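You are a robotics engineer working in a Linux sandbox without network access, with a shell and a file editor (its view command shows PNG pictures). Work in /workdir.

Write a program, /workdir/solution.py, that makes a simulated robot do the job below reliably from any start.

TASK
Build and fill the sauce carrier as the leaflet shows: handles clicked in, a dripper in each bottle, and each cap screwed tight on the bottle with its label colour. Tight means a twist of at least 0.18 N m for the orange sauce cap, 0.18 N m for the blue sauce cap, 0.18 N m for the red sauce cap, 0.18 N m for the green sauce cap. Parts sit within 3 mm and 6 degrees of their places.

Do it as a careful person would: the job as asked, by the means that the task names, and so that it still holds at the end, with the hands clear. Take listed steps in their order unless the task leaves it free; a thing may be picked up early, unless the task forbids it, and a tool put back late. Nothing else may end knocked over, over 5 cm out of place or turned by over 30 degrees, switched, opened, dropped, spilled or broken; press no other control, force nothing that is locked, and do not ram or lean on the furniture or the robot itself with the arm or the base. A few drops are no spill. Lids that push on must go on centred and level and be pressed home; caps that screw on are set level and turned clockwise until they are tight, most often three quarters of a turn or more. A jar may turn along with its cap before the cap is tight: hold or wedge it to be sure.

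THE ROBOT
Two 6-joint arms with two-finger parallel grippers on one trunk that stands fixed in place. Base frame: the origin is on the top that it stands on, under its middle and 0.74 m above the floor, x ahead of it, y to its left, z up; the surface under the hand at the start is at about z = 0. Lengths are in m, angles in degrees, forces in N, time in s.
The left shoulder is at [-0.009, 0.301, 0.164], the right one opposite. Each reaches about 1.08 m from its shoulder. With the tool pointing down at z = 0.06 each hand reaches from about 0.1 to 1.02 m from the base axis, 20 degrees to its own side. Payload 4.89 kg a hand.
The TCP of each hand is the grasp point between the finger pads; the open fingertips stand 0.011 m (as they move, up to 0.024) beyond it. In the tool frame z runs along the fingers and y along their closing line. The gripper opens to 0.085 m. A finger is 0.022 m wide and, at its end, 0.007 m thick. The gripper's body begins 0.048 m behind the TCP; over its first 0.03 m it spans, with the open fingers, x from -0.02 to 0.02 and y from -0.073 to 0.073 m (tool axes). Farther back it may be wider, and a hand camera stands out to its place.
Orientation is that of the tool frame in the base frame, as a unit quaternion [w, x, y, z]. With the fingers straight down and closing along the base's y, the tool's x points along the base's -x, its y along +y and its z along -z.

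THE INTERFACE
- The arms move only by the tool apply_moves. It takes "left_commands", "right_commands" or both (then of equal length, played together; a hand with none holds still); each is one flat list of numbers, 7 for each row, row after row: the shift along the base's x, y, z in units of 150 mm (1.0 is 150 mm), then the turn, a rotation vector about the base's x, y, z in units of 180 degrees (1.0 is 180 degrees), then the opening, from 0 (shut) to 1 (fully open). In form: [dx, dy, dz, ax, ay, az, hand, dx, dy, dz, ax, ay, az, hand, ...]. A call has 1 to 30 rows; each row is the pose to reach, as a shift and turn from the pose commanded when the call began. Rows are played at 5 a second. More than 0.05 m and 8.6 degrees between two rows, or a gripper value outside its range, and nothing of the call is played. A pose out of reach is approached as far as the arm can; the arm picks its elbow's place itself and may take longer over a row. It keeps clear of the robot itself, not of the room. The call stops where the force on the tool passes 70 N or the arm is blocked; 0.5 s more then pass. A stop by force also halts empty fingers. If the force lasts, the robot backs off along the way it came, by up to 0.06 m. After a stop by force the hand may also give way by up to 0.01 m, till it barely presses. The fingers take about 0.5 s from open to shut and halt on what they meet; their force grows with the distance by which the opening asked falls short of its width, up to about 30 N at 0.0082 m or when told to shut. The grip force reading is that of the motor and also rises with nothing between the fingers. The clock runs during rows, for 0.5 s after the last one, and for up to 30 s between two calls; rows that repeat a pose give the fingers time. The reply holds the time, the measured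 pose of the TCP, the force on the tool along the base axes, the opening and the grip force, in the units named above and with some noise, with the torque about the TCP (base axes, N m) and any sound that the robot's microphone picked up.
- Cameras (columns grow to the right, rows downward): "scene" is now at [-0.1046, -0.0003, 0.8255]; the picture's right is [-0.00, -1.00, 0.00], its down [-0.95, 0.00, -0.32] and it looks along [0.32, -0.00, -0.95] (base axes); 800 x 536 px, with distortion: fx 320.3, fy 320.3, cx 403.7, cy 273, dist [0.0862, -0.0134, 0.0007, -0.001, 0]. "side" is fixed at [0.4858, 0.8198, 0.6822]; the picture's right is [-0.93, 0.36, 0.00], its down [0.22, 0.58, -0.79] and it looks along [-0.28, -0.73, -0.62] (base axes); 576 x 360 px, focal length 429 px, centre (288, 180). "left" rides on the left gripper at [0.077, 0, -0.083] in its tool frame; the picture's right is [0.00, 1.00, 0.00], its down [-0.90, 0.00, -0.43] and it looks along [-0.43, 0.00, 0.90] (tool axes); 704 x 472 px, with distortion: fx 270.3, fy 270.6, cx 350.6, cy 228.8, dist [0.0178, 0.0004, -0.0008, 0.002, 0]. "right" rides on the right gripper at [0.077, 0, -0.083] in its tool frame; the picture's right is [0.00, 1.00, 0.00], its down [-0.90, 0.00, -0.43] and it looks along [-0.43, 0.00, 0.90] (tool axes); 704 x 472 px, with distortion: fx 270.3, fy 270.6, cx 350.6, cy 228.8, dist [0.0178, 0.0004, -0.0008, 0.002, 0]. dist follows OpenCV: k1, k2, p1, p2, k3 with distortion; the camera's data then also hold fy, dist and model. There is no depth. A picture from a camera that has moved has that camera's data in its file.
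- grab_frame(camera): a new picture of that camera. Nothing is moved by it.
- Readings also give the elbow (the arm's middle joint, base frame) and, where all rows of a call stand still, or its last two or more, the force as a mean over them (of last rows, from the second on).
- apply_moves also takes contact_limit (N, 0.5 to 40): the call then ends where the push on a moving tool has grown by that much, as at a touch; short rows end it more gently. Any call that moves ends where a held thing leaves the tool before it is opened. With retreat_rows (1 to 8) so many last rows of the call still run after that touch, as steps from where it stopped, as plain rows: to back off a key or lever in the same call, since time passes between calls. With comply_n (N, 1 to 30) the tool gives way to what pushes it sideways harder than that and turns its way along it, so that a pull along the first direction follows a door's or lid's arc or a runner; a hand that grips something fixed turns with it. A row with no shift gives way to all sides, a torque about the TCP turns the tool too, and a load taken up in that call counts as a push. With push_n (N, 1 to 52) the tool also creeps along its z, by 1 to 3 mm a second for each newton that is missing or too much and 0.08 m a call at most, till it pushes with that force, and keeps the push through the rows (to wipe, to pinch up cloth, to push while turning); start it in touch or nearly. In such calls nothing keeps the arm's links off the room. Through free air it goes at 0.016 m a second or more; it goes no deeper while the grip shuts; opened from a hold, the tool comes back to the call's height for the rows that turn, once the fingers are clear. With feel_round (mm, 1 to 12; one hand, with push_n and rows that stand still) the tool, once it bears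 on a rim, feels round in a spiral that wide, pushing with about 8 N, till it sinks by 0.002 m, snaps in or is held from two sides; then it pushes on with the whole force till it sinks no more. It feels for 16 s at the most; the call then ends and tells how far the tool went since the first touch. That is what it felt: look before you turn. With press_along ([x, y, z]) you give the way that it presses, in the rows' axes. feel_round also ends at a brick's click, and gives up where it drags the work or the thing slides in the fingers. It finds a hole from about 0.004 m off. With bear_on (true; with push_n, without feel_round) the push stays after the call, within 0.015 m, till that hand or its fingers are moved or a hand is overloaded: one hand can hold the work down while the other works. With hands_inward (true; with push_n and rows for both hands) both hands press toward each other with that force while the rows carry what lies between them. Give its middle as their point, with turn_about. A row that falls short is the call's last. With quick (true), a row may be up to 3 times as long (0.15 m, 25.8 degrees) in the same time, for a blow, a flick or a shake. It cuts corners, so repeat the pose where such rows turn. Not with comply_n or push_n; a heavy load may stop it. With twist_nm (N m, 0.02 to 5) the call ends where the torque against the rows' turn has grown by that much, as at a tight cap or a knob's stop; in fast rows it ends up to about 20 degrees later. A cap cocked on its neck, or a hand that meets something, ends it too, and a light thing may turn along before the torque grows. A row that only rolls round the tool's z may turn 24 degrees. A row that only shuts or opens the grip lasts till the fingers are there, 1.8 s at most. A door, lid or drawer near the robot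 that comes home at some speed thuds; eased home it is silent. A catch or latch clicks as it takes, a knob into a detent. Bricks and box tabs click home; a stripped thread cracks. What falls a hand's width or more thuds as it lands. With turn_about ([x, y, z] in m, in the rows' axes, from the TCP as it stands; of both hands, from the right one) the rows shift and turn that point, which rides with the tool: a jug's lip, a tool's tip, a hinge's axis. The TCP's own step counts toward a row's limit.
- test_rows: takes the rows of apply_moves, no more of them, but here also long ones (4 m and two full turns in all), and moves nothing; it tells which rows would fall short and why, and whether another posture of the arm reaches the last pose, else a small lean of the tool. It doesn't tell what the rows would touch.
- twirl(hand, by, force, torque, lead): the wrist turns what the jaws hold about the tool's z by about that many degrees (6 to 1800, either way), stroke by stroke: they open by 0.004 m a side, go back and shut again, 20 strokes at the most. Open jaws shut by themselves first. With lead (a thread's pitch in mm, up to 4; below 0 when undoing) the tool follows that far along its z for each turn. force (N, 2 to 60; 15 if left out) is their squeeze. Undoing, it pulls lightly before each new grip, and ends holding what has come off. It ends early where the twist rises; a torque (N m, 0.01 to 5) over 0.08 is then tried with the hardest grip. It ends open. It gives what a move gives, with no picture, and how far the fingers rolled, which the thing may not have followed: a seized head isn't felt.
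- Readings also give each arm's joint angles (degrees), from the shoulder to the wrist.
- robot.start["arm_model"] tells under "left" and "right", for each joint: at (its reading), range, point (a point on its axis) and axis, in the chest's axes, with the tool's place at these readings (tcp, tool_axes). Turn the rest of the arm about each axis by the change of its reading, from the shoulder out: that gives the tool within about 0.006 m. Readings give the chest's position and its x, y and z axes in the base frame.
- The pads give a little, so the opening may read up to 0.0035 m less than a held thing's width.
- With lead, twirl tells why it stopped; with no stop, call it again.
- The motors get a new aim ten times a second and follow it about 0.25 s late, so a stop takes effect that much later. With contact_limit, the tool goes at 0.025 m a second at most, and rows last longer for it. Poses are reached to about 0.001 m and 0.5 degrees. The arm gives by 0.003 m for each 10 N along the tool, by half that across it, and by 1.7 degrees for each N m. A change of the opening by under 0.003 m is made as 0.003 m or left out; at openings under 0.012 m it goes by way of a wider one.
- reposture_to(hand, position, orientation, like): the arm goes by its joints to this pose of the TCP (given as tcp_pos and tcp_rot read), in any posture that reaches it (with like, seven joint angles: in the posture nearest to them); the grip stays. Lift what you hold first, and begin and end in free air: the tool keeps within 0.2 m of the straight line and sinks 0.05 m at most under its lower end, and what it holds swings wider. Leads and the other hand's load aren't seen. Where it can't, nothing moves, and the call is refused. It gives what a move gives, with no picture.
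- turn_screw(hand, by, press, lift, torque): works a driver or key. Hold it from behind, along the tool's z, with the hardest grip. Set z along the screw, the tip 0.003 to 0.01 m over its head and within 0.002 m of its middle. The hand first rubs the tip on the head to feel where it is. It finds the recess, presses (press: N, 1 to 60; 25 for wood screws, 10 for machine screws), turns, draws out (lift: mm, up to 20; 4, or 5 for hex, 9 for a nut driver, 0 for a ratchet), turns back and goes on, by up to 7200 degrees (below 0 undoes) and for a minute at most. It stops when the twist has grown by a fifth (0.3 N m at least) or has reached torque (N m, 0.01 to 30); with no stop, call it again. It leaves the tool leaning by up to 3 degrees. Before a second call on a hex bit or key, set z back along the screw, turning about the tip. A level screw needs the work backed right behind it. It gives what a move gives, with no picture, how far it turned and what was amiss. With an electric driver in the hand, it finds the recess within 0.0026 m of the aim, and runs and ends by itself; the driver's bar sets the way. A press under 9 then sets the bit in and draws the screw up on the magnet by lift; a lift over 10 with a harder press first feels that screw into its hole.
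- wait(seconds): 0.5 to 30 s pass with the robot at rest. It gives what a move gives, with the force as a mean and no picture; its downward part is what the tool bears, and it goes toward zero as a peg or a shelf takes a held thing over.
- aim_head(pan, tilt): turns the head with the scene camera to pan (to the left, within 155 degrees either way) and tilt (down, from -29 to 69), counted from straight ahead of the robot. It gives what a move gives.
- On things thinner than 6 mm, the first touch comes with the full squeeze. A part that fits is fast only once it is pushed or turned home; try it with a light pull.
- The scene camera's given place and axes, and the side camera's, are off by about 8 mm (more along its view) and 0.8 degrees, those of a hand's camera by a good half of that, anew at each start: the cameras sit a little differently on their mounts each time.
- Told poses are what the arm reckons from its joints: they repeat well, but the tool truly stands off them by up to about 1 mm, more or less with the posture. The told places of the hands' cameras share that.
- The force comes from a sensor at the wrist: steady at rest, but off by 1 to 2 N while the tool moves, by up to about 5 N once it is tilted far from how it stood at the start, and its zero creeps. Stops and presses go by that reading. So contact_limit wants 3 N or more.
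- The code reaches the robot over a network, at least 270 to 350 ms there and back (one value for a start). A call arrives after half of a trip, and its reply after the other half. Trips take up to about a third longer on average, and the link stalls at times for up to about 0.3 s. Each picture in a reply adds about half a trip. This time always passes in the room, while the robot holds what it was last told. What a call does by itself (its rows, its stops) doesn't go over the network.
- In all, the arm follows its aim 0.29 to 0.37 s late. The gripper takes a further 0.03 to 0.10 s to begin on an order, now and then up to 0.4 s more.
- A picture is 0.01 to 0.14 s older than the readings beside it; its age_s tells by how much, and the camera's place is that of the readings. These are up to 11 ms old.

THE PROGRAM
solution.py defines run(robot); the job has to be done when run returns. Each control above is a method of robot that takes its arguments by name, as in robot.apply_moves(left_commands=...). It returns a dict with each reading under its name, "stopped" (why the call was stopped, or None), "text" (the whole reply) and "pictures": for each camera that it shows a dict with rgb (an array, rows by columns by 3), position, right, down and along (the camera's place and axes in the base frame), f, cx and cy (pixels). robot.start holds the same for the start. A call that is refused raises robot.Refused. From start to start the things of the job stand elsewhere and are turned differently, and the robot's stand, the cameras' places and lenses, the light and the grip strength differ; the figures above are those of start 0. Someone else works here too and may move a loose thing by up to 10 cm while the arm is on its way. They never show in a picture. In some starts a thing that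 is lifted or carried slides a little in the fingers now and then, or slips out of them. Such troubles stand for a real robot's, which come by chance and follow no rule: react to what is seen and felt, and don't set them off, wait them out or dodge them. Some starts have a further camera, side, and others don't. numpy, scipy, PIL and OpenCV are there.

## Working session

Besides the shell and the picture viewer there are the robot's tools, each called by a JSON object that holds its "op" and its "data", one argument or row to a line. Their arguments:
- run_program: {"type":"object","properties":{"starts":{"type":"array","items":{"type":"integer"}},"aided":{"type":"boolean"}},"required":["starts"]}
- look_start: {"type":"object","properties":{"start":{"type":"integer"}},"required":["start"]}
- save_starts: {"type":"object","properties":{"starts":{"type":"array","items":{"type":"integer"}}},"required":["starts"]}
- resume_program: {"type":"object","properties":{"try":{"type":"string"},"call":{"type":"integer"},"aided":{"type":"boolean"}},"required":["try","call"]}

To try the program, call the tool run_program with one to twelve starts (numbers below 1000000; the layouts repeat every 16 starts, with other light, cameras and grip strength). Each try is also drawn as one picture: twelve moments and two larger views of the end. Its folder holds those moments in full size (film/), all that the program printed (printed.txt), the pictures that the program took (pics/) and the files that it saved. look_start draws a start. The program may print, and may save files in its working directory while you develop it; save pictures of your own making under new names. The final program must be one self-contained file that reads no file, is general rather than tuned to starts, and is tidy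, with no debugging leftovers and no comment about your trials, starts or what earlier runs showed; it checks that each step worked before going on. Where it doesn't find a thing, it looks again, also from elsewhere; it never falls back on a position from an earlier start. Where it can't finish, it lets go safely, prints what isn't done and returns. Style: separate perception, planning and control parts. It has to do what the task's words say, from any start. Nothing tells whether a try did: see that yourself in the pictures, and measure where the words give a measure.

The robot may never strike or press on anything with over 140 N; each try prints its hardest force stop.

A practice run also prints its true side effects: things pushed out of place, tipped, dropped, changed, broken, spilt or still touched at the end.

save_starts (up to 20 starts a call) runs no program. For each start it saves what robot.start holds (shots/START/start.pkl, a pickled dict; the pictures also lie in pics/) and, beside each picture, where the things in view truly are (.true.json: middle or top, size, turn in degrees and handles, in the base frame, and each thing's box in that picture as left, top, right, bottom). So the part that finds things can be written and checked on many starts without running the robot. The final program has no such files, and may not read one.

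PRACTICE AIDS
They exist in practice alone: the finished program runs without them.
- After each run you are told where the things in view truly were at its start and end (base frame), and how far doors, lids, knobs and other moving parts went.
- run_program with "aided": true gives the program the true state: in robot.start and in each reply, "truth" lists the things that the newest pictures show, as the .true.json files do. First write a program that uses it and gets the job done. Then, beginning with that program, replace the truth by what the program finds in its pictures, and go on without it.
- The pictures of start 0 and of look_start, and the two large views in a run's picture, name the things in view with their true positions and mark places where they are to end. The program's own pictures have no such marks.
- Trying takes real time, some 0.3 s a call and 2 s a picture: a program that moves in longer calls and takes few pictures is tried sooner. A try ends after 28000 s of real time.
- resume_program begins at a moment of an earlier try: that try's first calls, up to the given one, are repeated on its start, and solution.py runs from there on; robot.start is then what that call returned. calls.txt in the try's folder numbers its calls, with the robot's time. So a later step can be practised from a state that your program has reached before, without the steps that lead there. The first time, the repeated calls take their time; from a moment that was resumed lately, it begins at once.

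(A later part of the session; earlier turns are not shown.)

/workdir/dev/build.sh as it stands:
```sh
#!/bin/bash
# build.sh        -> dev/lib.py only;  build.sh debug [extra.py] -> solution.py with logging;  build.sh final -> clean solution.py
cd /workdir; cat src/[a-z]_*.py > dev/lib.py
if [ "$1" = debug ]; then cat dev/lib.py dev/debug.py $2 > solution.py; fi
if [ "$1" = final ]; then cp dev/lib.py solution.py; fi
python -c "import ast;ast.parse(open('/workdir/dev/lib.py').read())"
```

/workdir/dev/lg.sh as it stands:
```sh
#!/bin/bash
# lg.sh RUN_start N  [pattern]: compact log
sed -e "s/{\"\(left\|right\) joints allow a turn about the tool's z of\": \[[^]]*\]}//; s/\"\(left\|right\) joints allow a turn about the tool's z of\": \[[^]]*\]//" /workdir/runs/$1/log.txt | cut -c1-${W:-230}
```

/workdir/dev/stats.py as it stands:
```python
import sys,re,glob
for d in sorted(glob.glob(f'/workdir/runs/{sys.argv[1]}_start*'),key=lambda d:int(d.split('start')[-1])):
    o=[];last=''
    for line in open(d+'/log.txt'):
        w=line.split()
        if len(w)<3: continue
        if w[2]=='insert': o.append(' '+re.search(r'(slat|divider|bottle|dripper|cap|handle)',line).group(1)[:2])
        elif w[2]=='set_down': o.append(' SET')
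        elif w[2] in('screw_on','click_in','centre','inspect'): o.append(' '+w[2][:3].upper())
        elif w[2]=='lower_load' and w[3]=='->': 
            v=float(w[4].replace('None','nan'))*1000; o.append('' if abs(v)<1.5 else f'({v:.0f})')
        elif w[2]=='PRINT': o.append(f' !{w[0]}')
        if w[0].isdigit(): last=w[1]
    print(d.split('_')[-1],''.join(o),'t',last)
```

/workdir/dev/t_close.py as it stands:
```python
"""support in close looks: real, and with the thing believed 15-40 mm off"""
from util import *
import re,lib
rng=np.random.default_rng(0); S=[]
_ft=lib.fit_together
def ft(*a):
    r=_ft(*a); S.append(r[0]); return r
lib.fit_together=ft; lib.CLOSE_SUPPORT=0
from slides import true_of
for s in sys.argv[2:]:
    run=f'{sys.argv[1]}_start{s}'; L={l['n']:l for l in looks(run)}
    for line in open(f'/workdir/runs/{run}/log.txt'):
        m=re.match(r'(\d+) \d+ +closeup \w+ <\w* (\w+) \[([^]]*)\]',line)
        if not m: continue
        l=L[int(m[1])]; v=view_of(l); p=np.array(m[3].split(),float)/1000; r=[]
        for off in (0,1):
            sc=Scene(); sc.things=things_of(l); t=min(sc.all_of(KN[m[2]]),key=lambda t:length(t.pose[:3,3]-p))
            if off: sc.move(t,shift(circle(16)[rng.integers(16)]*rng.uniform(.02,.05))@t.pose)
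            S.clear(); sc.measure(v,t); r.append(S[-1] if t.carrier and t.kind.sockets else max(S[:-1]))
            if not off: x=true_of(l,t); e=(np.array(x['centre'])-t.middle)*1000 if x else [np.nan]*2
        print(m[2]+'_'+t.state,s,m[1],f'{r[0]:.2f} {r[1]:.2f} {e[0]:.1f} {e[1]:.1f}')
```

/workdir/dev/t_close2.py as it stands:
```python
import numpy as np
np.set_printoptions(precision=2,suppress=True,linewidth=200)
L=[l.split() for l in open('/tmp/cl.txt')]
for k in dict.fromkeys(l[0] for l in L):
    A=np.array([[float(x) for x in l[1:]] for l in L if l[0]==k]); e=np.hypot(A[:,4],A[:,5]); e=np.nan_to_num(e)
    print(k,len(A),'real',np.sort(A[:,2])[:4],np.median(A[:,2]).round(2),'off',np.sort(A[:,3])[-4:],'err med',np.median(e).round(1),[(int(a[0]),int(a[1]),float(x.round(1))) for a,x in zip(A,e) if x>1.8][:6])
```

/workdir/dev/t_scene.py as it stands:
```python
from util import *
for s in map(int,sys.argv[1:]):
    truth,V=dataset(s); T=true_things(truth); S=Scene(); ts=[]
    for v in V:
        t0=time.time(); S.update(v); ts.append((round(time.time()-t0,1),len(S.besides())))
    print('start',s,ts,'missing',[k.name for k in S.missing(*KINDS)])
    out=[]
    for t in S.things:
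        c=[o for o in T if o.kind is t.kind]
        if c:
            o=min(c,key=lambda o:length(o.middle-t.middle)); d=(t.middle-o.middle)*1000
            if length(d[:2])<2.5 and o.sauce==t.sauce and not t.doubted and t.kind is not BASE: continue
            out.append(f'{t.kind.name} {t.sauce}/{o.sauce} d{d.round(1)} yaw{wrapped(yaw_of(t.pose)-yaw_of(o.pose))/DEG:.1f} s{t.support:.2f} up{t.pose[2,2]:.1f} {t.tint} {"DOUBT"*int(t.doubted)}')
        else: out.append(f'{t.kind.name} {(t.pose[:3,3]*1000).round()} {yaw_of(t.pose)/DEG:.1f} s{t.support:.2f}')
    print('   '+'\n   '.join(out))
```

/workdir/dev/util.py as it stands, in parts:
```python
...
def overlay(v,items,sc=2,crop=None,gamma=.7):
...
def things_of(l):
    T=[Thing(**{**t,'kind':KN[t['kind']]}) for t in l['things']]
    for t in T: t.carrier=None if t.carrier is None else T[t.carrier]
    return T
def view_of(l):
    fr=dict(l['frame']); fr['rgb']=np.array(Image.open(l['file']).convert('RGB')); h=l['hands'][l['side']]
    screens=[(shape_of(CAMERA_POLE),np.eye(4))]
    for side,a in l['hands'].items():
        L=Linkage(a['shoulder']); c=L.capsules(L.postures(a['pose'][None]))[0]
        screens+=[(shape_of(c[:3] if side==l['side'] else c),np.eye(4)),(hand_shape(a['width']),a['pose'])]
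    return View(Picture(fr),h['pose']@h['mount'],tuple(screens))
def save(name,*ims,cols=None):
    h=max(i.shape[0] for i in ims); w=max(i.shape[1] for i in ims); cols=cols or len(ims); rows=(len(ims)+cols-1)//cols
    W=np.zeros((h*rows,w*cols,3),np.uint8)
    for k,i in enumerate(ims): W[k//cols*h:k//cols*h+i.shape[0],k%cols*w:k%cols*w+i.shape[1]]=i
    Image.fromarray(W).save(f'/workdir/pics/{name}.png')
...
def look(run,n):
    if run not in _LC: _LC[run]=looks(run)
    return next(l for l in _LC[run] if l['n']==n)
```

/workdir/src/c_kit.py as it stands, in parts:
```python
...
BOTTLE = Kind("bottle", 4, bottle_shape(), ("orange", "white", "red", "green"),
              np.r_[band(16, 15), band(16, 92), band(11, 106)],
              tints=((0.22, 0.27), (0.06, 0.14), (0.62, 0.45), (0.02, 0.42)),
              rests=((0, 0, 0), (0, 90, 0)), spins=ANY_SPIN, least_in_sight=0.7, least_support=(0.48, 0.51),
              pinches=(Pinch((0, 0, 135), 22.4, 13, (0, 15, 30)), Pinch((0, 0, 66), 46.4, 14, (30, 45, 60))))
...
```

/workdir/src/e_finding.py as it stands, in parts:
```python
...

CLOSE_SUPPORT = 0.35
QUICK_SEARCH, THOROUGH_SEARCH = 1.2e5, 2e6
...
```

```bash
cd /workdir && sed -i 's/CLOSE_SUPPORT = 0.35/CLOSE_SUPPORT = 0.33/' src/e_finding.py && dev/build.sh debug && cd dev && (python t_scene.py 0 2 3 | cut -c1-220 > /tmp/a & python t_scene.py 8 9 14 4| cut -c1-220 > /tmp/b; wait; cat /tmp/a /tmp/b) 2>&1 | grep -v -E "tray \[|leaflet"
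```

```text
Traceback (most recent call last):
  File "/workdir/dev/t_scene.py", line 3, in <module>
    truth,V=dataset(s); T=true_things(truth); S=Scene(); ts=[]
            ~~~~~~~^^^
  File "/workdir/dev/util.py", line 8, in dataset
    truth,log=pickle.load(open(f'/workdir/runs/{run}_start{s}/views.pkl','rb'))
                          ~~~~^^^^^^^^^^^^^^^^^^^^^^^^^^^^^^^^^^^^^^^^^^^^^^^^
FileNotFoundError: [Errno 2] No such file or directory: '/workdir/runs/014_start4/views.pkl'
start 0 [(2.3, 6), (2.3, 8), (2.4, 9), (2.5, 15), (0.9, 16), (1.0, 18), (0.3, 18)] missing ['bottle', 'dripper']
   slat / d[ 0.7 -3.1 -0.5] yaw179.9 s0.60 up1.0 [0.35 0.5 ] 
   slat / d[ 0.7 -3.2 -0.5] yaw179.9 s0.57 up1.0 [0.4  0.59] 
   divider / d[ 0.5 -2.9 -0. ] yaw179.9 s0.39 up1.0 [0.13 0.27] 
   divider / d[ 0.7 -2.9 -0. ] yaw179.9 s0.47 up1.0 [0.19 0.31] 
   divider / d[ 0.9 -2.9 -0. ] yaw179.9 s0.39 up1.0 [0.2  0.34] 
   handle / d[ 0.6 -2.8 -0.1] yaw-0.1 s0.47 up1.0 [1.04 0.11] 
   handle / d[ 0.8 -2.8 -0.1] yaw-0.1 s0.46 up1.0 [0.96 0.09] 
   base / d[ 1.5 -0.7  0. ] yaw-0.6 s0.75 up1.0 [0.25 0.18] 
   cap blue/green d[-58.6 -30.9   0. ] yaw90.0 s0.84 up1.0 [-0.21 -0.26] 
start 2 [(2.4, 5), (2.0, 7), (2.2, 10), (2.5, 15), (0.9, 16), (1.4, 19), (0.2, 19)] missing ['dripper']
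   base / d[-0.9  0.4  0. ] yaw0.3 s0.79 up1.0 [0.27 0.24] 
   cap blue/green d[ -71.1 -100.     0. ] yaw90.0 s0.78 up1.0 [-0.33 -0.32] 
start 3 [(2.6, 4), (2.3, 7), (2.4, 10), (2.1, 16), (0.9, 17), (0.9, 19), (0.3, 19)] missing ['dripper']
   divider / d[-0.1 -2.5  0. ] yaw-179.9 s0.42 up1.0 [0.17 0.28] 
   handle / d[-0.2 -2.6 -0.1] yaw0.1 s0.50 up1.0 [1.  0.1] 
   handle / d[-0.3 -2.6 -0.1] yaw0.1 s0.45 up1.0 [1.   0.09] 
   divider / d[-0.2 -2.5  0. ] yaw-179.9 s0.54 up1.0 [0.2  0.35] 
   base / d[-0.9  0.8  0. ] yaw0.6 s0.75 up1.0 [0.28 0.21] 
   divider / d[-0.3 -2.5  0. ] yaw-179.9 s0.44 up1.0 [0.21 0.37] 
   cap blue/green d[-74.8 -34.9   0. ] yaw90.0 s0.85 up1.0 [-0.22 -0.26] 
start 8 [(2.8, 6), (1.7, 9), (2.0, 11), (1.9, 15), (0.8, 18), (0.4, 19), (0.2, 19)] missing ['dripper']
   base / d[-0.7  1.3 -0. ] yaw-0.5 s0.74 up1.0 [0.2  0.17] 
   cap blue/green d[-187.9   51.8   -4. ] yaw90.0 s0.87 up1.0 [-0.38 -0.38] 
start 9 [(2.5, 6), (1.8, 8), (2.5, 10), (1.8, 16), (0.9, 16), (1.0, 19), (0.2, 19)] missing ['dripper']
   base / d[-0.4  0.2  0. ] yaw-0.2 s0.83 up1.0 [0.27 0.23] 
   cap blue/green d[-82.8 -37.2   0. ] yaw90.0 s0.86 up1.0 [-0.29 -0.29] 
start 14 [(2.7, 7), (1.6, 9), (1.8, 10), (1.8, 17), (0.7, 17), (0.9, 19), (0.3, 19)] missing ['dripper']
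   base / d[0.4 0.5 0. ] yaw-0.2 s0.77 up1.0 [0.17 0.09] 
   cap blue/green d[-158.6   -1.7   -4. ] yaw90.0 s0.89 up1.0 [-0.34 -0.38] 
```

```bash
cd /workdir && grep -n "CLOSE_SUPPORT =" solution.py && python -c "import solution"; ls runs | tail -2
```

```text
799:CLOSE_SUPPORT = 0.33
016_start7
016_start8
```

{"op": "run_program", "data": {
  "starts": [0,2,4,5,6,9,11,15],
  "aided": true
}}

```text
start 0: the program ran to its end; ended at 1109 s after 390 calls; force stops 0; side effects: carrier bottle2 broken; picture: runs/017_start0/film.png
truly, at the start (base frame, m): sauce carrier base middle [0.23, -0.019, 0.036], turned -34.0 degrees; notched side slat middle [0.406, 0.3, 0.032], turned -90.0 degrees; notched side slat middle [0.348, 0.3, 0.032], turned -90.0 degrees; divider middle [0.286, 0.388, 0.032], turned -90.0 degrees; divider middle [0.286, 0.3, 0.032], turned -90.0 degrees; divider middle [0.286, 0.212, 0.032], turned -90.0 degrees; comeback sauce bottle middle [0.25, -0.36, 0.075], turned -90.0 degrees; white dripper middle [0.39, -0.21, 0.015], turned -90.0 degrees; ranch sauce bottle middle [0.39, -0.36, 0.075], turned -90.0 degrees; white dripper middle [0.32, -0.21, 0.015], turned -90.0 degrees; hot pepper sauce bottle middle [-0.048, -0.181, 0.023], turned 44.0 degrees; white dripper middle [0.25, -0.21, 0.015], turned -90.0 degrees; green tomato sauce bottle middle [0.32, -0.36, 0.075], turned -90.0 degrees; white dripper middle [0.18, -0.21, 0.015], turned -90.0 degrees; wire carrier handle middle [0.206, 0.36, 0.041], turned 0.0 degrees; wire carrier handle middle [0.206, 0.24, 0.041], turned 0.0 degrees
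truly, at the end (base frame, m): sauce carrier base middle [0.229, -0.004, 0.036], turned -46.0 degrees; notched side slat middle [0.251, 0.017, 0.04], turned -46.0 degrees; notched side slat middle [0.207, -0.026, 0.04], turned -46.0 degrees; divider middle [0.189, 0.036, 0.04], turned -136.0 degrees; divider middle [0.268, -0.046, 0.04], turned -136.0 degrees; divider middle [0.229, -0.004, 0.04], turned -136.0 degrees; comeback sauce bottle middle [0.17, 0.057, 0.083], turned -2.0 degrees; white dripper middle [0.39, -0.21, 0.015], turned -90.0 degrees; ranch sauce bottle middle [0.209, 0.016, 0.083], turned -16.0 degrees; white dripper middle [0.32, -0.21, 0.015], turned -90.0 degrees; hot pepper sauce bottle middle [-7.789, 22.75, -60.752], turned 61.0 degrees; white dripper middle [0.25, -0.21, 0.015], turned -90.0 degrees; green tomato sauce bottle middle [0.32, -0.36, 0.075], turned -90.0 degrees; white dripper middle [0.18, -0.21, 0.015], turned -90.0 degrees; wire carrier handle middle [0.206, 0.36, 0.041], turned 0.0 degrees; wire carrier handle middle [0.206, 0.24, 0.041], turned 0.0 degrees
209 Setback: the bottle slipped out of the fingers.
237 Trying another viewpoint: the right arm has no free way.
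237 Trying another viewpoint: the right arm has no free way.
237 Trying another viewpoint: the right arm has no free way.
237 Trying another viewpoint: the right arm has no free way.
237 Trying another viewpoint: the right arm has no free way.
237 Trying another viewpoint: the right arm has no free way.
237 Setback: no viewpoint can be reached.
296 Setback: it can't find: bottle.
329 Trying another viewpoint: the right arm has no free way.
329 Trying another viewpoint: the right arm has no free way.
329 Trying another viewpoint: the right arm has no free way.
329 Trying another viewpoint: the right arm has no free way.
329 Trying another viewpoint: the right arm has no free way.
329 Trying another viewpoint: the right arm has no free way.
329 Setback: no viewpoint can be reached.
388 Setback: it can't find: bottle.
390 Not done: red bottle, green bottle, orange dripper, blue dripper, red dripper, green dripper, orange cap, blue
calls 390 sim 1109 cpu 248

start 2: the program ran to its end; ended at 458 s after 188 calls; force stops 0; side effects: none; picture: runs/017_start2/film.png
truly, at the start (base frame, m): sauce carrier base middle [0.309, 0.59, 0.036], turned -91.0 degrees; notched side slat middle [0.405, 0.9, 0.032], turned -90.0 degrees; notched side slat middle [0.347, 0.9, 0.032], turned -90.0 degrees; divider middle [0.285, 0.988, 0.032], turned -90.0 degrees; divider middle [0.285, 0.9, 0.032], turned -90.0 degrees; divider middle [0.285, 0.812, 0.032], turned -90.0 degrees; comeback sauce bottle middle [0.251, 0.24, 0.075], turned -90.0 degrees; white dripper middle [0.391, 0.389, 0.015], turned -90.0 degrees; ranch sauce bottle middle [0.391, 0.239, 0.075], turned -90.0 degrees; white dripper middle [0.321, 0.39, 0.015], turned -90.0 degrees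; hot pepper sauce bottle middle [0.039, 0.13, 0.023], turned 169.0 degrees; white dripper middle [0.251, 0.39, 0.015], turned -90.0 degrees; green tomato sauce bottle middle [0.321, 0.24, 0.075], turned -90.0 degrees; white dripper middle [0.181, 0.39, 0.015], turned -90.0 degrees; wire carrier handle middle [0.205, 0.96, 0.041], turned 0.0 degrees; wire carrier handle middle [0.205, 0.84, 0.041], turned 0.0 degrees
truly, at the end (base frame, m): sauce carrier base middle [0.309, 0.59, 0.036], turned -91.0 degrees; notched side slat middle [0.278, 0.59, 0.04], turned -91.0 degrees; notched side slat middle [0.339, 0.589, 0.04], turned -91.0 degrees; divider middle [0.308, 0.533, 0.04], turned 179.0 degrees; divider middle [0.31, 0.646, 0.04], turned 179.0 degrees; divider middle [0.309, 0.59, 0.04], turned 180.0 degrees; comeback sauce bottle middle [0.31, 0.674, 0.083], turned -16.0 degrees; white dripper middle [0.391, 0.389, 0.015], turned -90.0 degrees; ranch sauce bottle middle [0.309, 0.619, 0.083], turned -16.0 degrees; white dripper middle [0.321, 0.39, 0.015], turned -90.0 degrees; hot pepper sauce bottle middle [0.039, 0.13, 0.023], turned 169.0 degrees; white dripper middle [0.251, 0.39, 0.015], turned -90.0 degrees; green tomato sauce bottle middle [0.308, 0.504, 0.083], turned -31.0 degrees; white dripper middle [0.181, 0.39, 0.015], turned -90.0 degrees; wire carrier handle middle [0.205, 0.96, 0.041], turned 0.0 degrees; wire carrier handle middle [0.205, 0.84, 0.041], turned 0.0 degrees
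58 Setback: the slat slipped out of the fingers.
186 Setback: no hand can bring the red bottle.
186 Setback: no hand can bring the red bottle.
186 Setback: no hand can bring the red bottle.
186 Setback: no hand can bring the red bottle.
186 Setback: no hand can bring the red bottle.
188 Not done: red bottle, orange dripper, blue dripper, red dripper, green dripper, orange cap, blue cap, red cap,
calls 188 sim 458 cpu 78

start 4: the program ran to its end; ended at 733 s after 334 calls; force stops 0; side effects: none; picture: runs/017_start4/film.png
truly, at the start (base frame, m): sauce carrier base middle [0.237, 0.013, 0.036], turned 163.0 degrees; notched side slat middle [0.406, 0.3, 0.032], turned -90.0 degrees; notched side slat middle [0.348, 0.3, 0.032], turned -90.0 degrees; divider middle [0.286, 0.388, 0.032], turned -90.0 degrees; divider middle [0.286, 0.3, 0.032], turned -90.0 degrees; divider middle [0.286, 0.212, 0.032], turned -90.0 degrees; comeback sauce bottle middle [0.25, -0.36, 0.075], turned -90.0 degrees; white dripper middle [0.39, -0.179, 0.014], turned 53.0 degrees; ranch sauce bottle middle [0.39, -0.36, 0.075], turned -90.0 degrees; white dripper middle [0.301, -0.176, 0.015], turned -125.0 degrees; hot pepper sauce bottle middle [0.369, -0.212, 0.027], turned 108.0 degrees; white dripper middle [0.25, -0.21, 0.015], turned -90.0 degrees; green tomato sauce bottle middle [0.32, -0.36, 0.075], turned -90.0 degrees; white dripper middle [0.18, -0.21, 0.015], turned -90.0 degrees; wire carrier handle middle [0.206, 0.36, 0.041], turned 0.0 degrees; wire carrier handle middle [0.206, 0.241, 0.041], turned 0.0 degrees
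truly, at the end (base frame, m): sauce carrier base middle [0.265, 0.013, 0.036], turned 175.0 degrees; notched side slat middle [0.263, -0.017, 0.04], turned 175.0 degrees; notched side slat middle [0.268, 0.044, 0.04], turned -5.0 degrees; divider middle [0.208, 0.018, 0.04], turned -95.0 degrees; divider middle [0.322, 0.008, 0.04], turned -95.0 degrees; divider middle [0.266, 0.014, 0.04], turned -95.0 degrees; comeback sauce bottle middle [0.351, 0.005, 0.083], turned -19.0 degrees; white dripper middle [0.39, -0.179, 0.014], turned 64.0 degrees; ranch sauce bottle middle [0.294, 0.01, 0.083], turned -35.0 degrees; white dripper middle [0.351, 0.005, 0.156], turned -100.0 degrees; hot pepper sauce bottle middle [0.237, 0.017, 0.083], turned -119.0 degrees; white dripper middle [0.236, 0.018, 0.156], turned -65.0 degrees; green tomato sauce bottle middle [0.179, 0.02, 0.083], turned -20.0 degrees; white dripper middle [0.295, 0.01, 0.156], turned -65.0 degrees; wire carrier handle middle [0.206, 0.36, 0.041], turned 0.0 degrees; wire carrier handle middle [0.206, 0.241, 0.041], turned 0.0 degrees
330 Setback: no hand can bring the green dripper.
330 Setback: no hand can bring the green dripper.
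330 Setback: no hand can bring the green dripper.
330 Setback: no hand can bring the green dripper.
330 Setback: no hand can bring the green dripper.
334 Not done: green dripper, orange cap, blue cap, red cap, green cap, handle, handle.
calls 334 sim 733 cpu 160

start 5: the program ran to its end; ended at 575 s after 349 calls; force stops 0; side effects: none; picture: runs/017_start5/film.png
truly, at the start (base frame, m): sauce carrier base middle [0.32, 0.119, 0.036], turned -20.0 degrees; notched side slat middle [0.455, 0.45, 0.032], turned -90.0 degrees; notched side slat middle [0.397, 0.45, 0.032], turned -90.0 degrees; divider middle [0.335, 0.538, 0.032], turned -90.0 degrees; divider middle [0.335, 0.45, 0.032], turned -90.0 degrees; divider middle [0.335, 0.362, 0.032], turned -90.0 degrees; comeback sauce bottle middle [0.3, -0.21, 0.075], turned -90.0 degrees; white dripper middle [0.44, -0.06, 0.015], turned -90.0 degrees; ranch sauce bottle middle [0.44, -0.21, 0.075], turned -90.0 degrees; white dripper middle [0.37, -0.06, 0.015], turned -90.0 degrees; hot pepper sauce bottle middle [0.095, -0.091, 0.071], turned 65.0 degrees; white dripper middle [0.3, -0.06, 0.015], turned -90.0 degrees; green tomato sauce bottle middle [0.37, -0.21, 0.075], turned -90.0 degrees; white dripper middle [0.23, -0.06, 0.015], turned -90.0 degrees; wire carrier handle middle [0.255, 0.51, 0.041], turned 0.0 degrees; wire carrier handle middle [0.255, 0.39, 0.041], turned 0.0 degrees
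truly, at the end (base frame, m): sauce carrier base middle [0.32, 0.12, 0.036], turned -20.0 degrees; notched side slat middle [0.31, 0.091, 0.04], turned 160.0 degrees; notched side slat middle [0.331, 0.148, 0.04], turned 160.0 degrees; divider middle [0.335, 0.546, 0.032], turned -90.0 degrees; divider middle [0.335, 0.458, 0.032], turned -90.0 degrees; divider middle [0.334, 0.374, 0.041], turned -90.0 degrees; comeback sauce bottle middle [0.3, -0.21, 0.075], turned -90.0 degrees; white dripper middle [0.44, -0.06, 0.015], turned -90.0 degrees; ranch sauce bottle middle [0.44, -0.21, 0.075], turned -90.0 degrees; white dripper middle [0.37, -0.06, 0.015], turned -90.0 degrees; hot pepper sauce bottle middle [0.095, -0.091, 0.071], turned 65.0 degrees; white dripper middle [0.3, -0.06, 0.015], turned -90.0 degrees; green tomato sauce bottle middle [0.37, -0.21, 0.075], turned -90.0 degrees; white dripper middle [0.23, -0.06, 0.015], turned -90.0 degrees; wire carrier handle middle [0.255, 0.517, 0.041], turned 0.0 degrees; wire carrier handle middle [0.255, 0.397, 0.041], turned 0.0 degrees
215 Setback: the divider does not go down into its place.
220 Setback: the left arm fell short of its aim.
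222 Setback: the left arm fell short of its aim.
260 Setback: the divider can't be set down.
310 Setback: the divider can't be set down.
349 Not done: divider, divider, divider, orange bottle, blue bottle, red bottle, green bottle, orange dripper, blu
calls 349 sim 575 cpu 38

start 6: the program ran to its end; ended at 1268 s after 311 calls; force stops 0; side effects: none; picture: runs/017_start6/film.png
truly, at the start (base frame, m): sauce carrier base middle [0.304, 0.518, 0.036], turned -158.0 degrees; notched side slat middle [0.454, 0.843, 0.032], turned -91.0 degrees; notched side slat middle [0.396, 0.843, 0.032], turned -91.0 degrees; divider middle [0.335, 0.932, 0.032], turned -91.0 degrees; divider middle [0.334, 0.844, 0.032], turned -91.0 degrees; divider middle [0.333, 0.756, 0.032], turned -91.0 degrees; comeback sauce bottle middle [0.3, 0.19, 0.075], turned -90.0 degrees; white dripper middle [0.44, 0.34, 0.015], turned -90.0 degrees; ranch sauce bottle middle [0.44, 0.19, 0.075], turned -90.0 degrees; white dripper middle [0.37, 0.34, 0.015], turned -90.0 degrees; hot pepper sauce bottle middle [0.243, 0.105, 0.071], turned -89.0 degrees; white dripper middle [0.3, 0.34, 0.015], turned -90.0 degrees; green tomato sauce bottle middle [0.37, 0.19, 0.075], turned -90.0 degrees; white dripper middle [0.23, 0.34, 0.015], turned -90.0 degrees; wire carrier handle middle [0.255, 0.905, 0.041], turned -1.0 degrees; wire carrier handle middle [0.253, 0.785, 0.041], turned -1.0 degrees
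truly, at the end (base frame, m): sauce carrier base middle [0.304, 0.518, 0.036], turned -158.0 degrees; notched side slat middle [0.454, 0.843, 0.032], turned -91.0 degrees; notched side slat middle [0.396, 0.843, 0.032], turned -91.0 degrees; divider middle [0.335, 0.932, 0.032], turned -91.0 degrees; divider middle [0.334, 0.844, 0.032], turned -91.0 degrees; divider middle [0.333, 0.756, 0.032], turned -91.0 degrees; comeback sauce bottle middle [0.3, 0.19, 0.075], turned -90.0 degrees; white dripper middle [0.44, 0.34, 0.015], turned -90.0 degrees; ranch sauce bottle middle [0.44, 0.19, 0.075], turned -90.0 degrees; white dripper middle [0.37, 0.34, 0.015], turned -90.0 degrees; hot pepper sauce bottle middle [0.243, 0.105, 0.071], turned -89.0 degrees; white dripper middle [0.3, 0.34, 0.015], turned -90.0 degrees; green tomato sauce bottle middle [0.37, 0.19, 0.075], turned -90.0 degrees; white dripper middle [0.23, 0.34, 0.015], turned -90.0 degrees; wire carrier handle middle [0.255, 0.905, 0.041], turned -1.0 degrees; wire carrier handle middle [0.253, 0.785, 0.041], turned -1.0 degrees
84 Setback: it can't find: bottle.
137 Setback: it can't find: bottle.
198 Setback: it can't find: bottle.
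198 Trying another viewpoint: the left arm has no free way.
244 Trying another viewpoint: the left arm has no free way.
249 Setback: it can't find: bottle.
309 Setback: it can't find: bottle.
311 Not done: slat, slat, divider, divider, divider, orange bottle, blue bottle, red bottle, green bottle, orange 
calls 311 sim 1268 cpu 396

start 9: the program ran to its end; ended at 482 s after 218 calls; force stops 0; side effects: none; picture: runs/017_start9/film.png
truly, at the start (base frame, m): sauce carrier base middle [0.309, 0.582, 0.036], turned 18.0 degrees; notched side slat middle [0.455, 0.85, 0.032], turned -90.0 degrees; notched side slat middle [0.397, 0.85, 0.032], turned -90.0 degrees; divider middle [0.335, 0.938, 0.032], turned -90.0 degrees; divider middle [0.335, 0.85, 0.032], turned -90.0 degrees; divider middle [0.335, 0.762, 0.032], turned -90.0 degrees; comeback sauce bottle middle [0.3, 0.19, 0.075], turned -90.0 degrees; white dripper middle [0.44, 0.34, 0.015], turned -90.0 degrees; ranch sauce bottle middle [0.44, 0.19, 0.075], turned -90.0 degrees; white dripper middle [0.37, 0.34, 0.015], turned -90.0 degrees; hot pepper sauce bottle middle [0.1, 0.165, 0.071], turned 31.0 degrees; white dripper middle [0.3, 0.34, 0.015], turned -90.0 degrees; green tomato sauce bottle middle [0.37, 0.19, 0.075], turned -90.0 degrees; white dripper middle [0.23, 0.34, 0.015], turned -90.0 degrees; wire carrier handle middle [0.255, 0.91, 0.041], turned 0.0 degrees; wire carrier handle middle [0.255, 0.79, 0.041], turned 0.0 degrees
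truly, at the end (base frame, m): sauce carrier base middle [0.31, 0.612, 0.036], turned 7.0 degrees; notched side slat middle [0.306, 0.642, 0.04], turned -173.0 degrees; notched side slat middle [0.313, 0.581, 0.04], turned 7.0 degrees; divider middle [0.366, 0.618, 0.04], turned -83.0 degrees; divider middle [0.254, 0.605, 0.04], turned -83.0 degrees; divider middle [0.31, 0.612, 0.04], turned -83.0 degrees; comeback sauce bottle middle [0.224, 0.602, 0.083], turned 7.0 degrees; white dripper middle [0.44, 0.34, 0.015], turned -90.0 degrees; ranch sauce bottle middle [0.281, 0.607, 0.083], turned -8.0 degrees; white dripper middle [0.37, 0.34, 0.015], turned -90.0 degrees; hot pepper sauce bottle middle [0.338, 0.615, 0.083], turned 143.0 degrees; white dripper middle [0.3, 0.34, 0.015], turned -90.0 degrees; green tomato sauce bottle middle [0.394, 0.622, 0.083], turned -24.0 degrees; white dripper middle [0.23, 0.34, 0.015], turned -90.0 degrees; wire carrier handle middle [0.255, 0.91, 0.041], turned 0.0 degrees; wire carrier handle middle [0.255, 0.79, 0.041], turned 0.0 degrees
218 Setback: the left arm has no free way.
218 Setback: the left arm has no free way.
218 Setback: the left arm has no free way.
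218 Setback: the left arm has no free way.
218 Setback: the left arm has no free way.
218 The left hand stays where it is: the left arm has no free way.
218 The right hand stays where it is: the left arm has no free way.
218 Not done: orange dripper, blue dripper, red dripper, green dripper, orange cap, blue cap, red cap, green cap, 
calls 218 sim 481 cpu 152

start 11: the program ran to its end; ended at 1454 s after 671 calls; force stops 0; side effects: none; picture: runs/017_start11/film.png
truly, at the start (base frame, m): sauce carrier base middle [0.332, 0.155, 0.036], turned -91.0 degrees; notched side slat middle [0.455, 0.45, 0.032], turned -90.0 degrees; notched side slat middle [0.397, 0.45, 0.032], turned -90.0 degrees; divider middle [0.335, 0.538, 0.032], turned -90.0 degrees; divider middle [0.335, 0.45, 0.032], turned -90.0 degrees; divider middle [0.335, 0.362, 0.032], turned -90.0 degrees; comeback sauce bottle middle [0.3, -0.21, 0.075], turned -90.0 degrees; white dripper middle [0.44, -0.06, 0.015], turned -90.0 degrees; ranch sauce bottle middle [0.44, -0.21, 0.075], turned -90.0 degrees; white dripper middle [0.37, -0.06, 0.015], turned -90.0 degrees; hot pepper sauce bottle middle [0.084, -0.145, 0.071], turned -16.0 degrees; white dripper middle [0.3, -0.06, 0.015], turned -90.0 degrees; green tomato sauce bottle middle [0.37, -0.21, 0.075], turned -90.0 degrees; white dripper middle [0.23, -0.06, 0.015], turned -90.0 degrees; wire carrier handle middle [0.255, 0.51, 0.041], turned 0.0 degrees; wire carrier handle middle [0.255, 0.39, 0.041], turned 0.0 degrees
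truly, at the end (base frame, m): sauce carrier base middle [0.333, 0.154, 0.036], turned -91.0 degrees; notched side slat middle [0.303, 0.155, 0.04], turned -91.0 degrees; notched side slat middle [0.364, 0.154, 0.04], turned -91.0 degrees; divider middle [0.333, 0.097, 0.04], turned 179.0 degrees; divider middle [0.334, 0.211, 0.04], turned 179.0 degrees; divider middle [0.334, 0.155, 0.04], turned 179.0 degrees; comeback sauce bottle middle [0.334, 0.24, 0.083], turned -168.0 degrees; white dripper middle [0.333, 0.069, 0.156], turned 151.0 degrees; ranch sauce bottle middle [0.335, 0.183, 0.083], turned 177.0 degrees; white dripper middle [0.333, 0.125, 0.156], turned 167.0 degrees; hot pepper sauce bottle middle [0.332, 0.125, 0.083], turned -100.0 degrees; white dripper middle [0.334, 0.24, 0.156], turned -168.0 degrees; green tomato sauce bottle middle [0.333, 0.069, 0.083], turned 161.0 degrees; white dripper middle [0.335, 0.183, 0.156], turned 176.0 degrees; wire carrier handle middle [0.331, 0.026, 0.089], turned -91.0 degrees; wire carrier handle middle [0.336, 0.282, 0.089], turned -91.0 degrees
53 Setback: the base is not where it was.
671 The carrier is built and filled.
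calls 671 sim 1454 cpu 151

start 15: the program ran to its end; ended at 1368 s after 608 calls; force stops 0; side effects: none; picture: runs/017_start15/film.png
truly, at the start (base frame, m): sauce carrier base middle [0.306, 0.252, 0.036], turned -24.0 degrees; notched side slat middle [0.455, 0.55, 0.032], turned -90.0 degrees; notched side slat middle [0.397, 0.55, 0.032], turned -90.0 degrees; divider middle [0.335, 0.638, 0.032], turned -90.0 degrees; divider middle [0.335, 0.55, 0.032], turned -90.0 degrees; divider middle [0.335, 0.462, 0.032], turned -90.0 degrees; comeback sauce bottle middle [0.3, -0.11, 0.075], turned -90.0 degrees; white dripper middle [0.44, 0.04, 0.015], turned -90.0 degrees; ranch sauce bottle middle [0.44, -0.11, 0.075], turned -90.0 degrees; white dripper middle [0.37, 0.04, 0.015], turned -90.0 degrees; hot pepper sauce bottle middle [0.06, -0.105, 0.071], turned -103.0 degrees; white dripper middle [0.3, 0.04, 0.015], turned -90.0 degrees; green tomato sauce bottle middle [0.37, -0.11, 0.075], turned -90.0 degrees; white dripper middle [0.23, 0.04, 0.015], turned -90.0 degrees; wire carrier handle middle [0.255, 0.61, 0.041], turned 0.0 degrees; wire carrier handle middle [0.255, 0.49, 0.041], turned 0.0 degrees
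truly, at the end (base frame, m): sauce carrier base middle [0.338, 0.25, 0.036], turned -24.0 degrees; notched side slat middle [0.351, 0.278, 0.04], turned 156.0 degrees; notched side slat middle [0.326, 0.222, 0.04], turned 156.0 degrees; divider middle [0.391, 0.227, 0.04], turned -114.0 degrees; divider middle [0.287, 0.274, 0.04], turned -114.0 degrees; divider middle [0.338, 0.25, 0.04], turned -114.0 degrees; comeback sauce bottle middle [0.26, 0.285, 0.083], turned -153.0 degrees; white dripper middle [0.415, 0.215, 0.156], turned 166.0 degrees; ranch sauce bottle middle [0.313, 0.263, 0.083], turned -176.0 degrees; white dripper middle [0.26, 0.285, 0.156], turned -168.0 degrees; hot pepper sauce bottle middle [0.363, 0.239, 0.083], turned 129.0 degrees; white dripper middle [0.313, 0.263, 0.156], turned 178.0 degrees; green tomato sauce bottle middle [0.415, 0.214, 0.083], turned 166.0 degrees; white dripper middle [0.363, 0.238, 0.156], turned -175.0 degrees; wire carrier handle middle [0.255, 0.61, 0.041], turned 0.0 degrees; wire carrier handle middle [0.455, 0.198, 0.089], turned -24.0 degrees
606 Setback: no hand can bring the handle.
606 Setback: no hand can bring the handle.
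606 Setback: no hand can bring the handle.
606 Setback: no hand can bring the handle.
606 Setback: no hand can bring the handle.
608 Not done: handle.
calls 608 sim 1368 cpu 164
```

View /workdir/runs/017_start11/film.png

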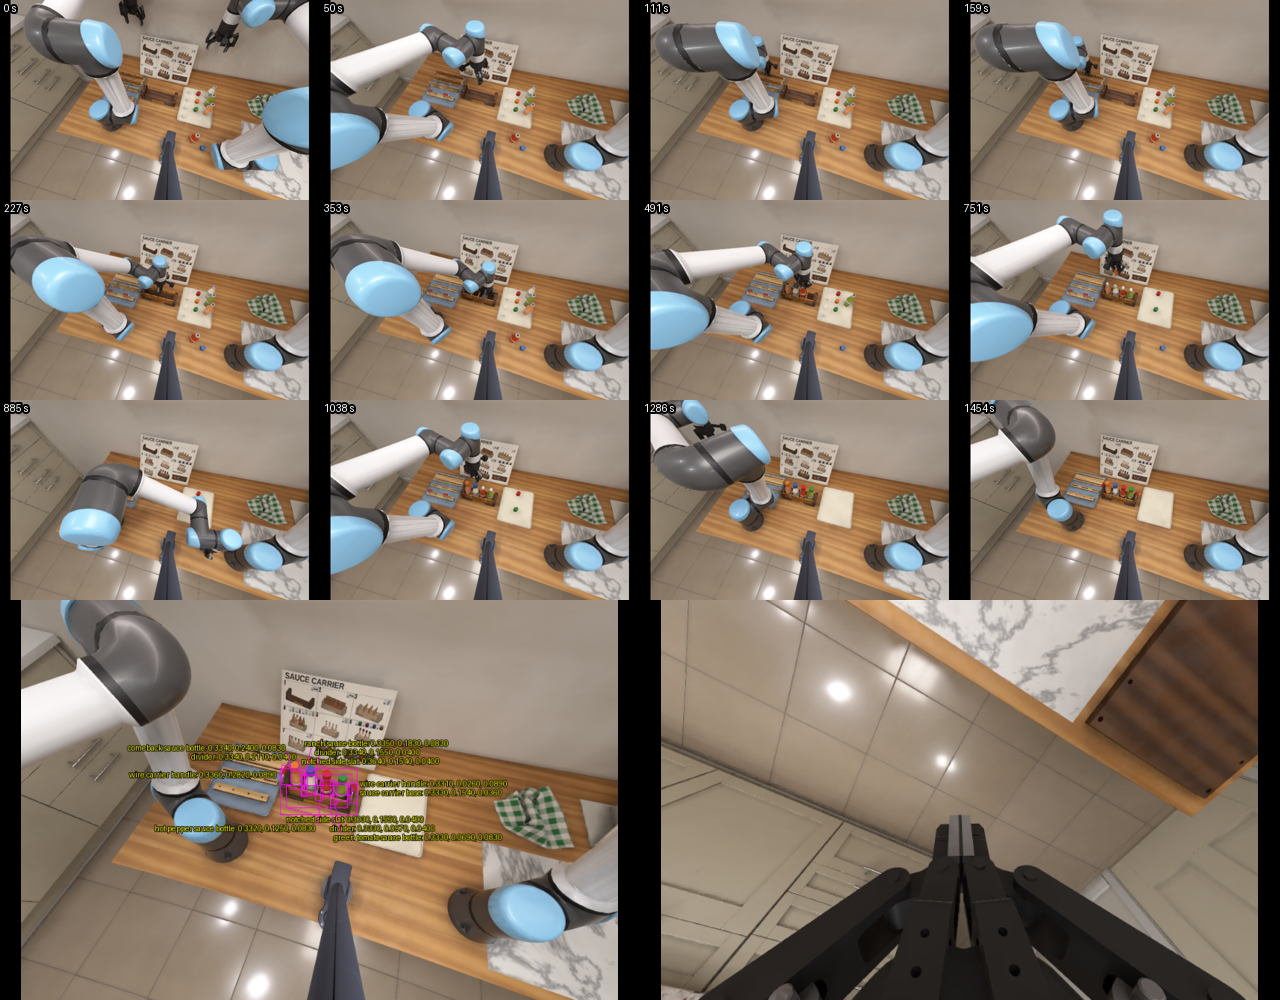

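```bash
cd /workdir
python dev/stats.py 017; W=190 dev/lg.sh 017_start0 | awk '$1>=196 && $1<=212' | grep -v route
```

```text
start0  sl sl di di di bo bo SET !209 !237 !237 !237 !237 !237 !237 !237 !296 !329 !329 !329 !329 !329 !329 !329 !388 !390 t 1109
start2  sl !58 sl di di di bo bo bo !186 !186 !186 !186 !186 !188 t 458
start4  sl sl di di di bo bo SET(-4) bo bo dr dr dr !330 !330 !330 !330 !330 !334 t 733
start5  sl sl(53)(29)(30)(29)(29) di(9)(10)(9)(10)(9)(40)(40)(40)(40)(40)(40)(40)(40)(40)(40)(40)(40)(40)(40)(41)(40) !215 SET !220 SET !222 SET(36)(37)(34)(34)(34)(34)(34) !260 SET(14)(14)(14)(14)(14)(13)(14) !310 SET(12)(12)(12)(12)(11) !349 t 575
start6  !84 !137 !198 !198 !244 !249 !309 !311 t 1268
start9  sl sl di di di bo bo bo bo !218 !218 !218 !218 !218 !218 !218 !218 t 481
start11  sl !53 SET sl sl di di di bo bo bo bo dr dr dr dr ca SCR CEN ca(-2) SCR CEN ca SCR CEN ca SCR CEN ha CLI ha CLI !671 t 1454
start15  sl(28)(27)(24) sl di di di bo(2) bo bo bo dr dr dr dr ca(-2) SCR CEN ca(-2) SCR CEN ca(9)(-2) SCR CEN ca(-5) SCR CEN ha CLI !606 !606 !606 !606 !606 !608 t 1368
196 513   mv r n21 {'contact_limit': 5} p[209.4  15.6 181.8] w22.4 F[ 0.1  0.2 -1.3] T[-0.04  0.01  0.02] 
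197 517   mv r n21 {'contact_limit': 5} p[209.5  15.6 157.8] w22.4 F[-0.2  0.2 -1.6] T[-0.02 -0.04  0.01] {'stopped': 'stopped in row 16 (right hand): touch ', 'stopped in row 16 (right hand
197 517   lower_load -> -0.0004 cpu0.0
198 519   mv r n2  p[209.5  15.6 157.8] w36.8 F[-0.1 -0.2  0.7] T[ 0.01 -0.03  0.02] 
199 520   mv r n5  p[209.9  15.8 227.3] w36.8 F[-0.2 -0.2  0.7] T[ 0.01 -0.04  0.02] 
199 520 find base bottle
199 520 transfer <red bottle [   3.  -231.4   23. ] y135.1 up0.00 loose> [249.4 -25.2  12. ] 0.0820
199 520   transfer -> T(right w46.4 lean60 c3.27) cpu2.1
199 520 pick_up <red bottle [   3.  -231.4   23. ] y135.1 up0.00 loose> T(right w46.4 lean60 c3.27)
199 520 stand_before right <red bottle [   3.  -231.4   23. ] y135.1 up0.00 loose> [-6.6  0.  69.8] 0.0604
200 527   mv r n8  p[  59.1 -158.3  342.9] w60.8 F[0.  0.6 0.8] T[-0.11  0.    0.01] 
201 530   mv r n9  p[ -78.9 -191.   266.5] w60.8 F[0.2 0.  0.8] T[-0.04  0.03  0.02] 
202 532   mv r n6  p[ -71.  -157.6   90.1] w60.8 F[-0.3 -0.3  0. ] T[ 0.08 -0.06  0.08] 
203 532   update cpu0.1 
203 532   closeup True <red bottle [   2.8 -231.5   23. ] y135.0 up0.00 loose> moved[ 0.02  0.01 -0.  ] sup0.56 true-est[-0.6  0.3 -0. ] yaw44.0 tilt90 cpu0.1
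204 534   mv r n3  p[ -60.9 -167.7   64.4] w60.8 F[-0.3  0.3 -0.1] T[ 0.01 -0.04  0.05] 
205 538   mv r n10 {'contact_limit': 6} p[ -46.7 -182.    29.6] w60.8 F[-0.3 -0.2 -0.1] T[ 0.06 -0.07  0.06] 
206 540   mv r n2  p[ -46.9 -182.1   29.7] w44.8 F[-0.5 -0.4  0.1] T[-0.03 -0.13  0.05] 
207 542   mv r n5  p[ -46.7 -182.3   89.2] w44.8 F[-0.1  0.1 -2.9] T[ 0.06 -0.01  0.03] 
207 542 set_down right [ 100.  -120.1    0. ]
208 542   inhand bottle [-0.53  0.   -0.14  0.   -0.57  0.  ] sup0.46 true-est[-0.9 -0.1 -0.3] yaw41.0 tilt91
208 542   update cpu0.7 
209 548   mv r n12  p[ -43.  -173.   260.6] w0.0 F[-0.2  0.   0.3] T[ 0.   -0.02  0.01] {'stopped': 'stopped in row 12 (right hand): the held thing left the tool; the commanded pose is now t
209 548 PRINT Setback: the bottle slipped out of the fingers.
209 548 recover 
209 548 find base bottle
209 548 go_to_see [-0.03 -0.16  0.02] 0.2400 []
210 550   mv r n5  p[ -30.1 -160.3  260.4] w0.0 F[-0.5 -0.1  0.9] T[ 0.   -0.07  0.02] {'heard': 'crash'}
211 550   update cpu0.1 
211 550 go_to_see [ 0.09 -0.16  0.02] 0.2400 [[-0.1  -0.16  0.34]]
212 553   mv r n3  p[ -30.1 -160.4  341.4] w0.0 F[ 0.  -0.2  0.3] T[0.02 0.   0.02] 
```

```bash
cd /workdir && grep -n "" runs/017_start0/calls.txt | sed -n 207,212p | cut -c1-400; W=330 dev/lg.sh 017_start0 | awk '$1==208' | grep route; cd dev; python - <<'E'
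from util import *
ims=[]
for n in (203,208):
    l=look('017_start0',n); v=view_of(l); T=things_of(l); t=[t for t in T if t.kind is BOTTLE and t.sauce=='red'][0]
    ims.append(overlay(v,[(t.kind.shape,t.pose)],1))
save('a',*ims)
E
```

```text
207:207 541.9 s apply_moves
208:208 542.4 s grab_frame
209:209 547.6 s apply_moves
210:210 550.1 s apply_moves
211:211 550.6 s grab_frame
212:212 553.0 s apply_moves
208 542 route [ 1.74  0.35  0.13  0.44 -0.29 -2.6 ] [ 0.65  0.41  0.08  1.03  0.33 -0.19] 0.0448 [[-0.05 -0.    0.06] [ 0.06  0.   -0.04] [-0.02  0.   -0.01]
208 542   route -> [[ 1.44  0.23  0.34  0.    0.   -0.98] [ 0.65  0.41  0.12  1 cpu0.7
```

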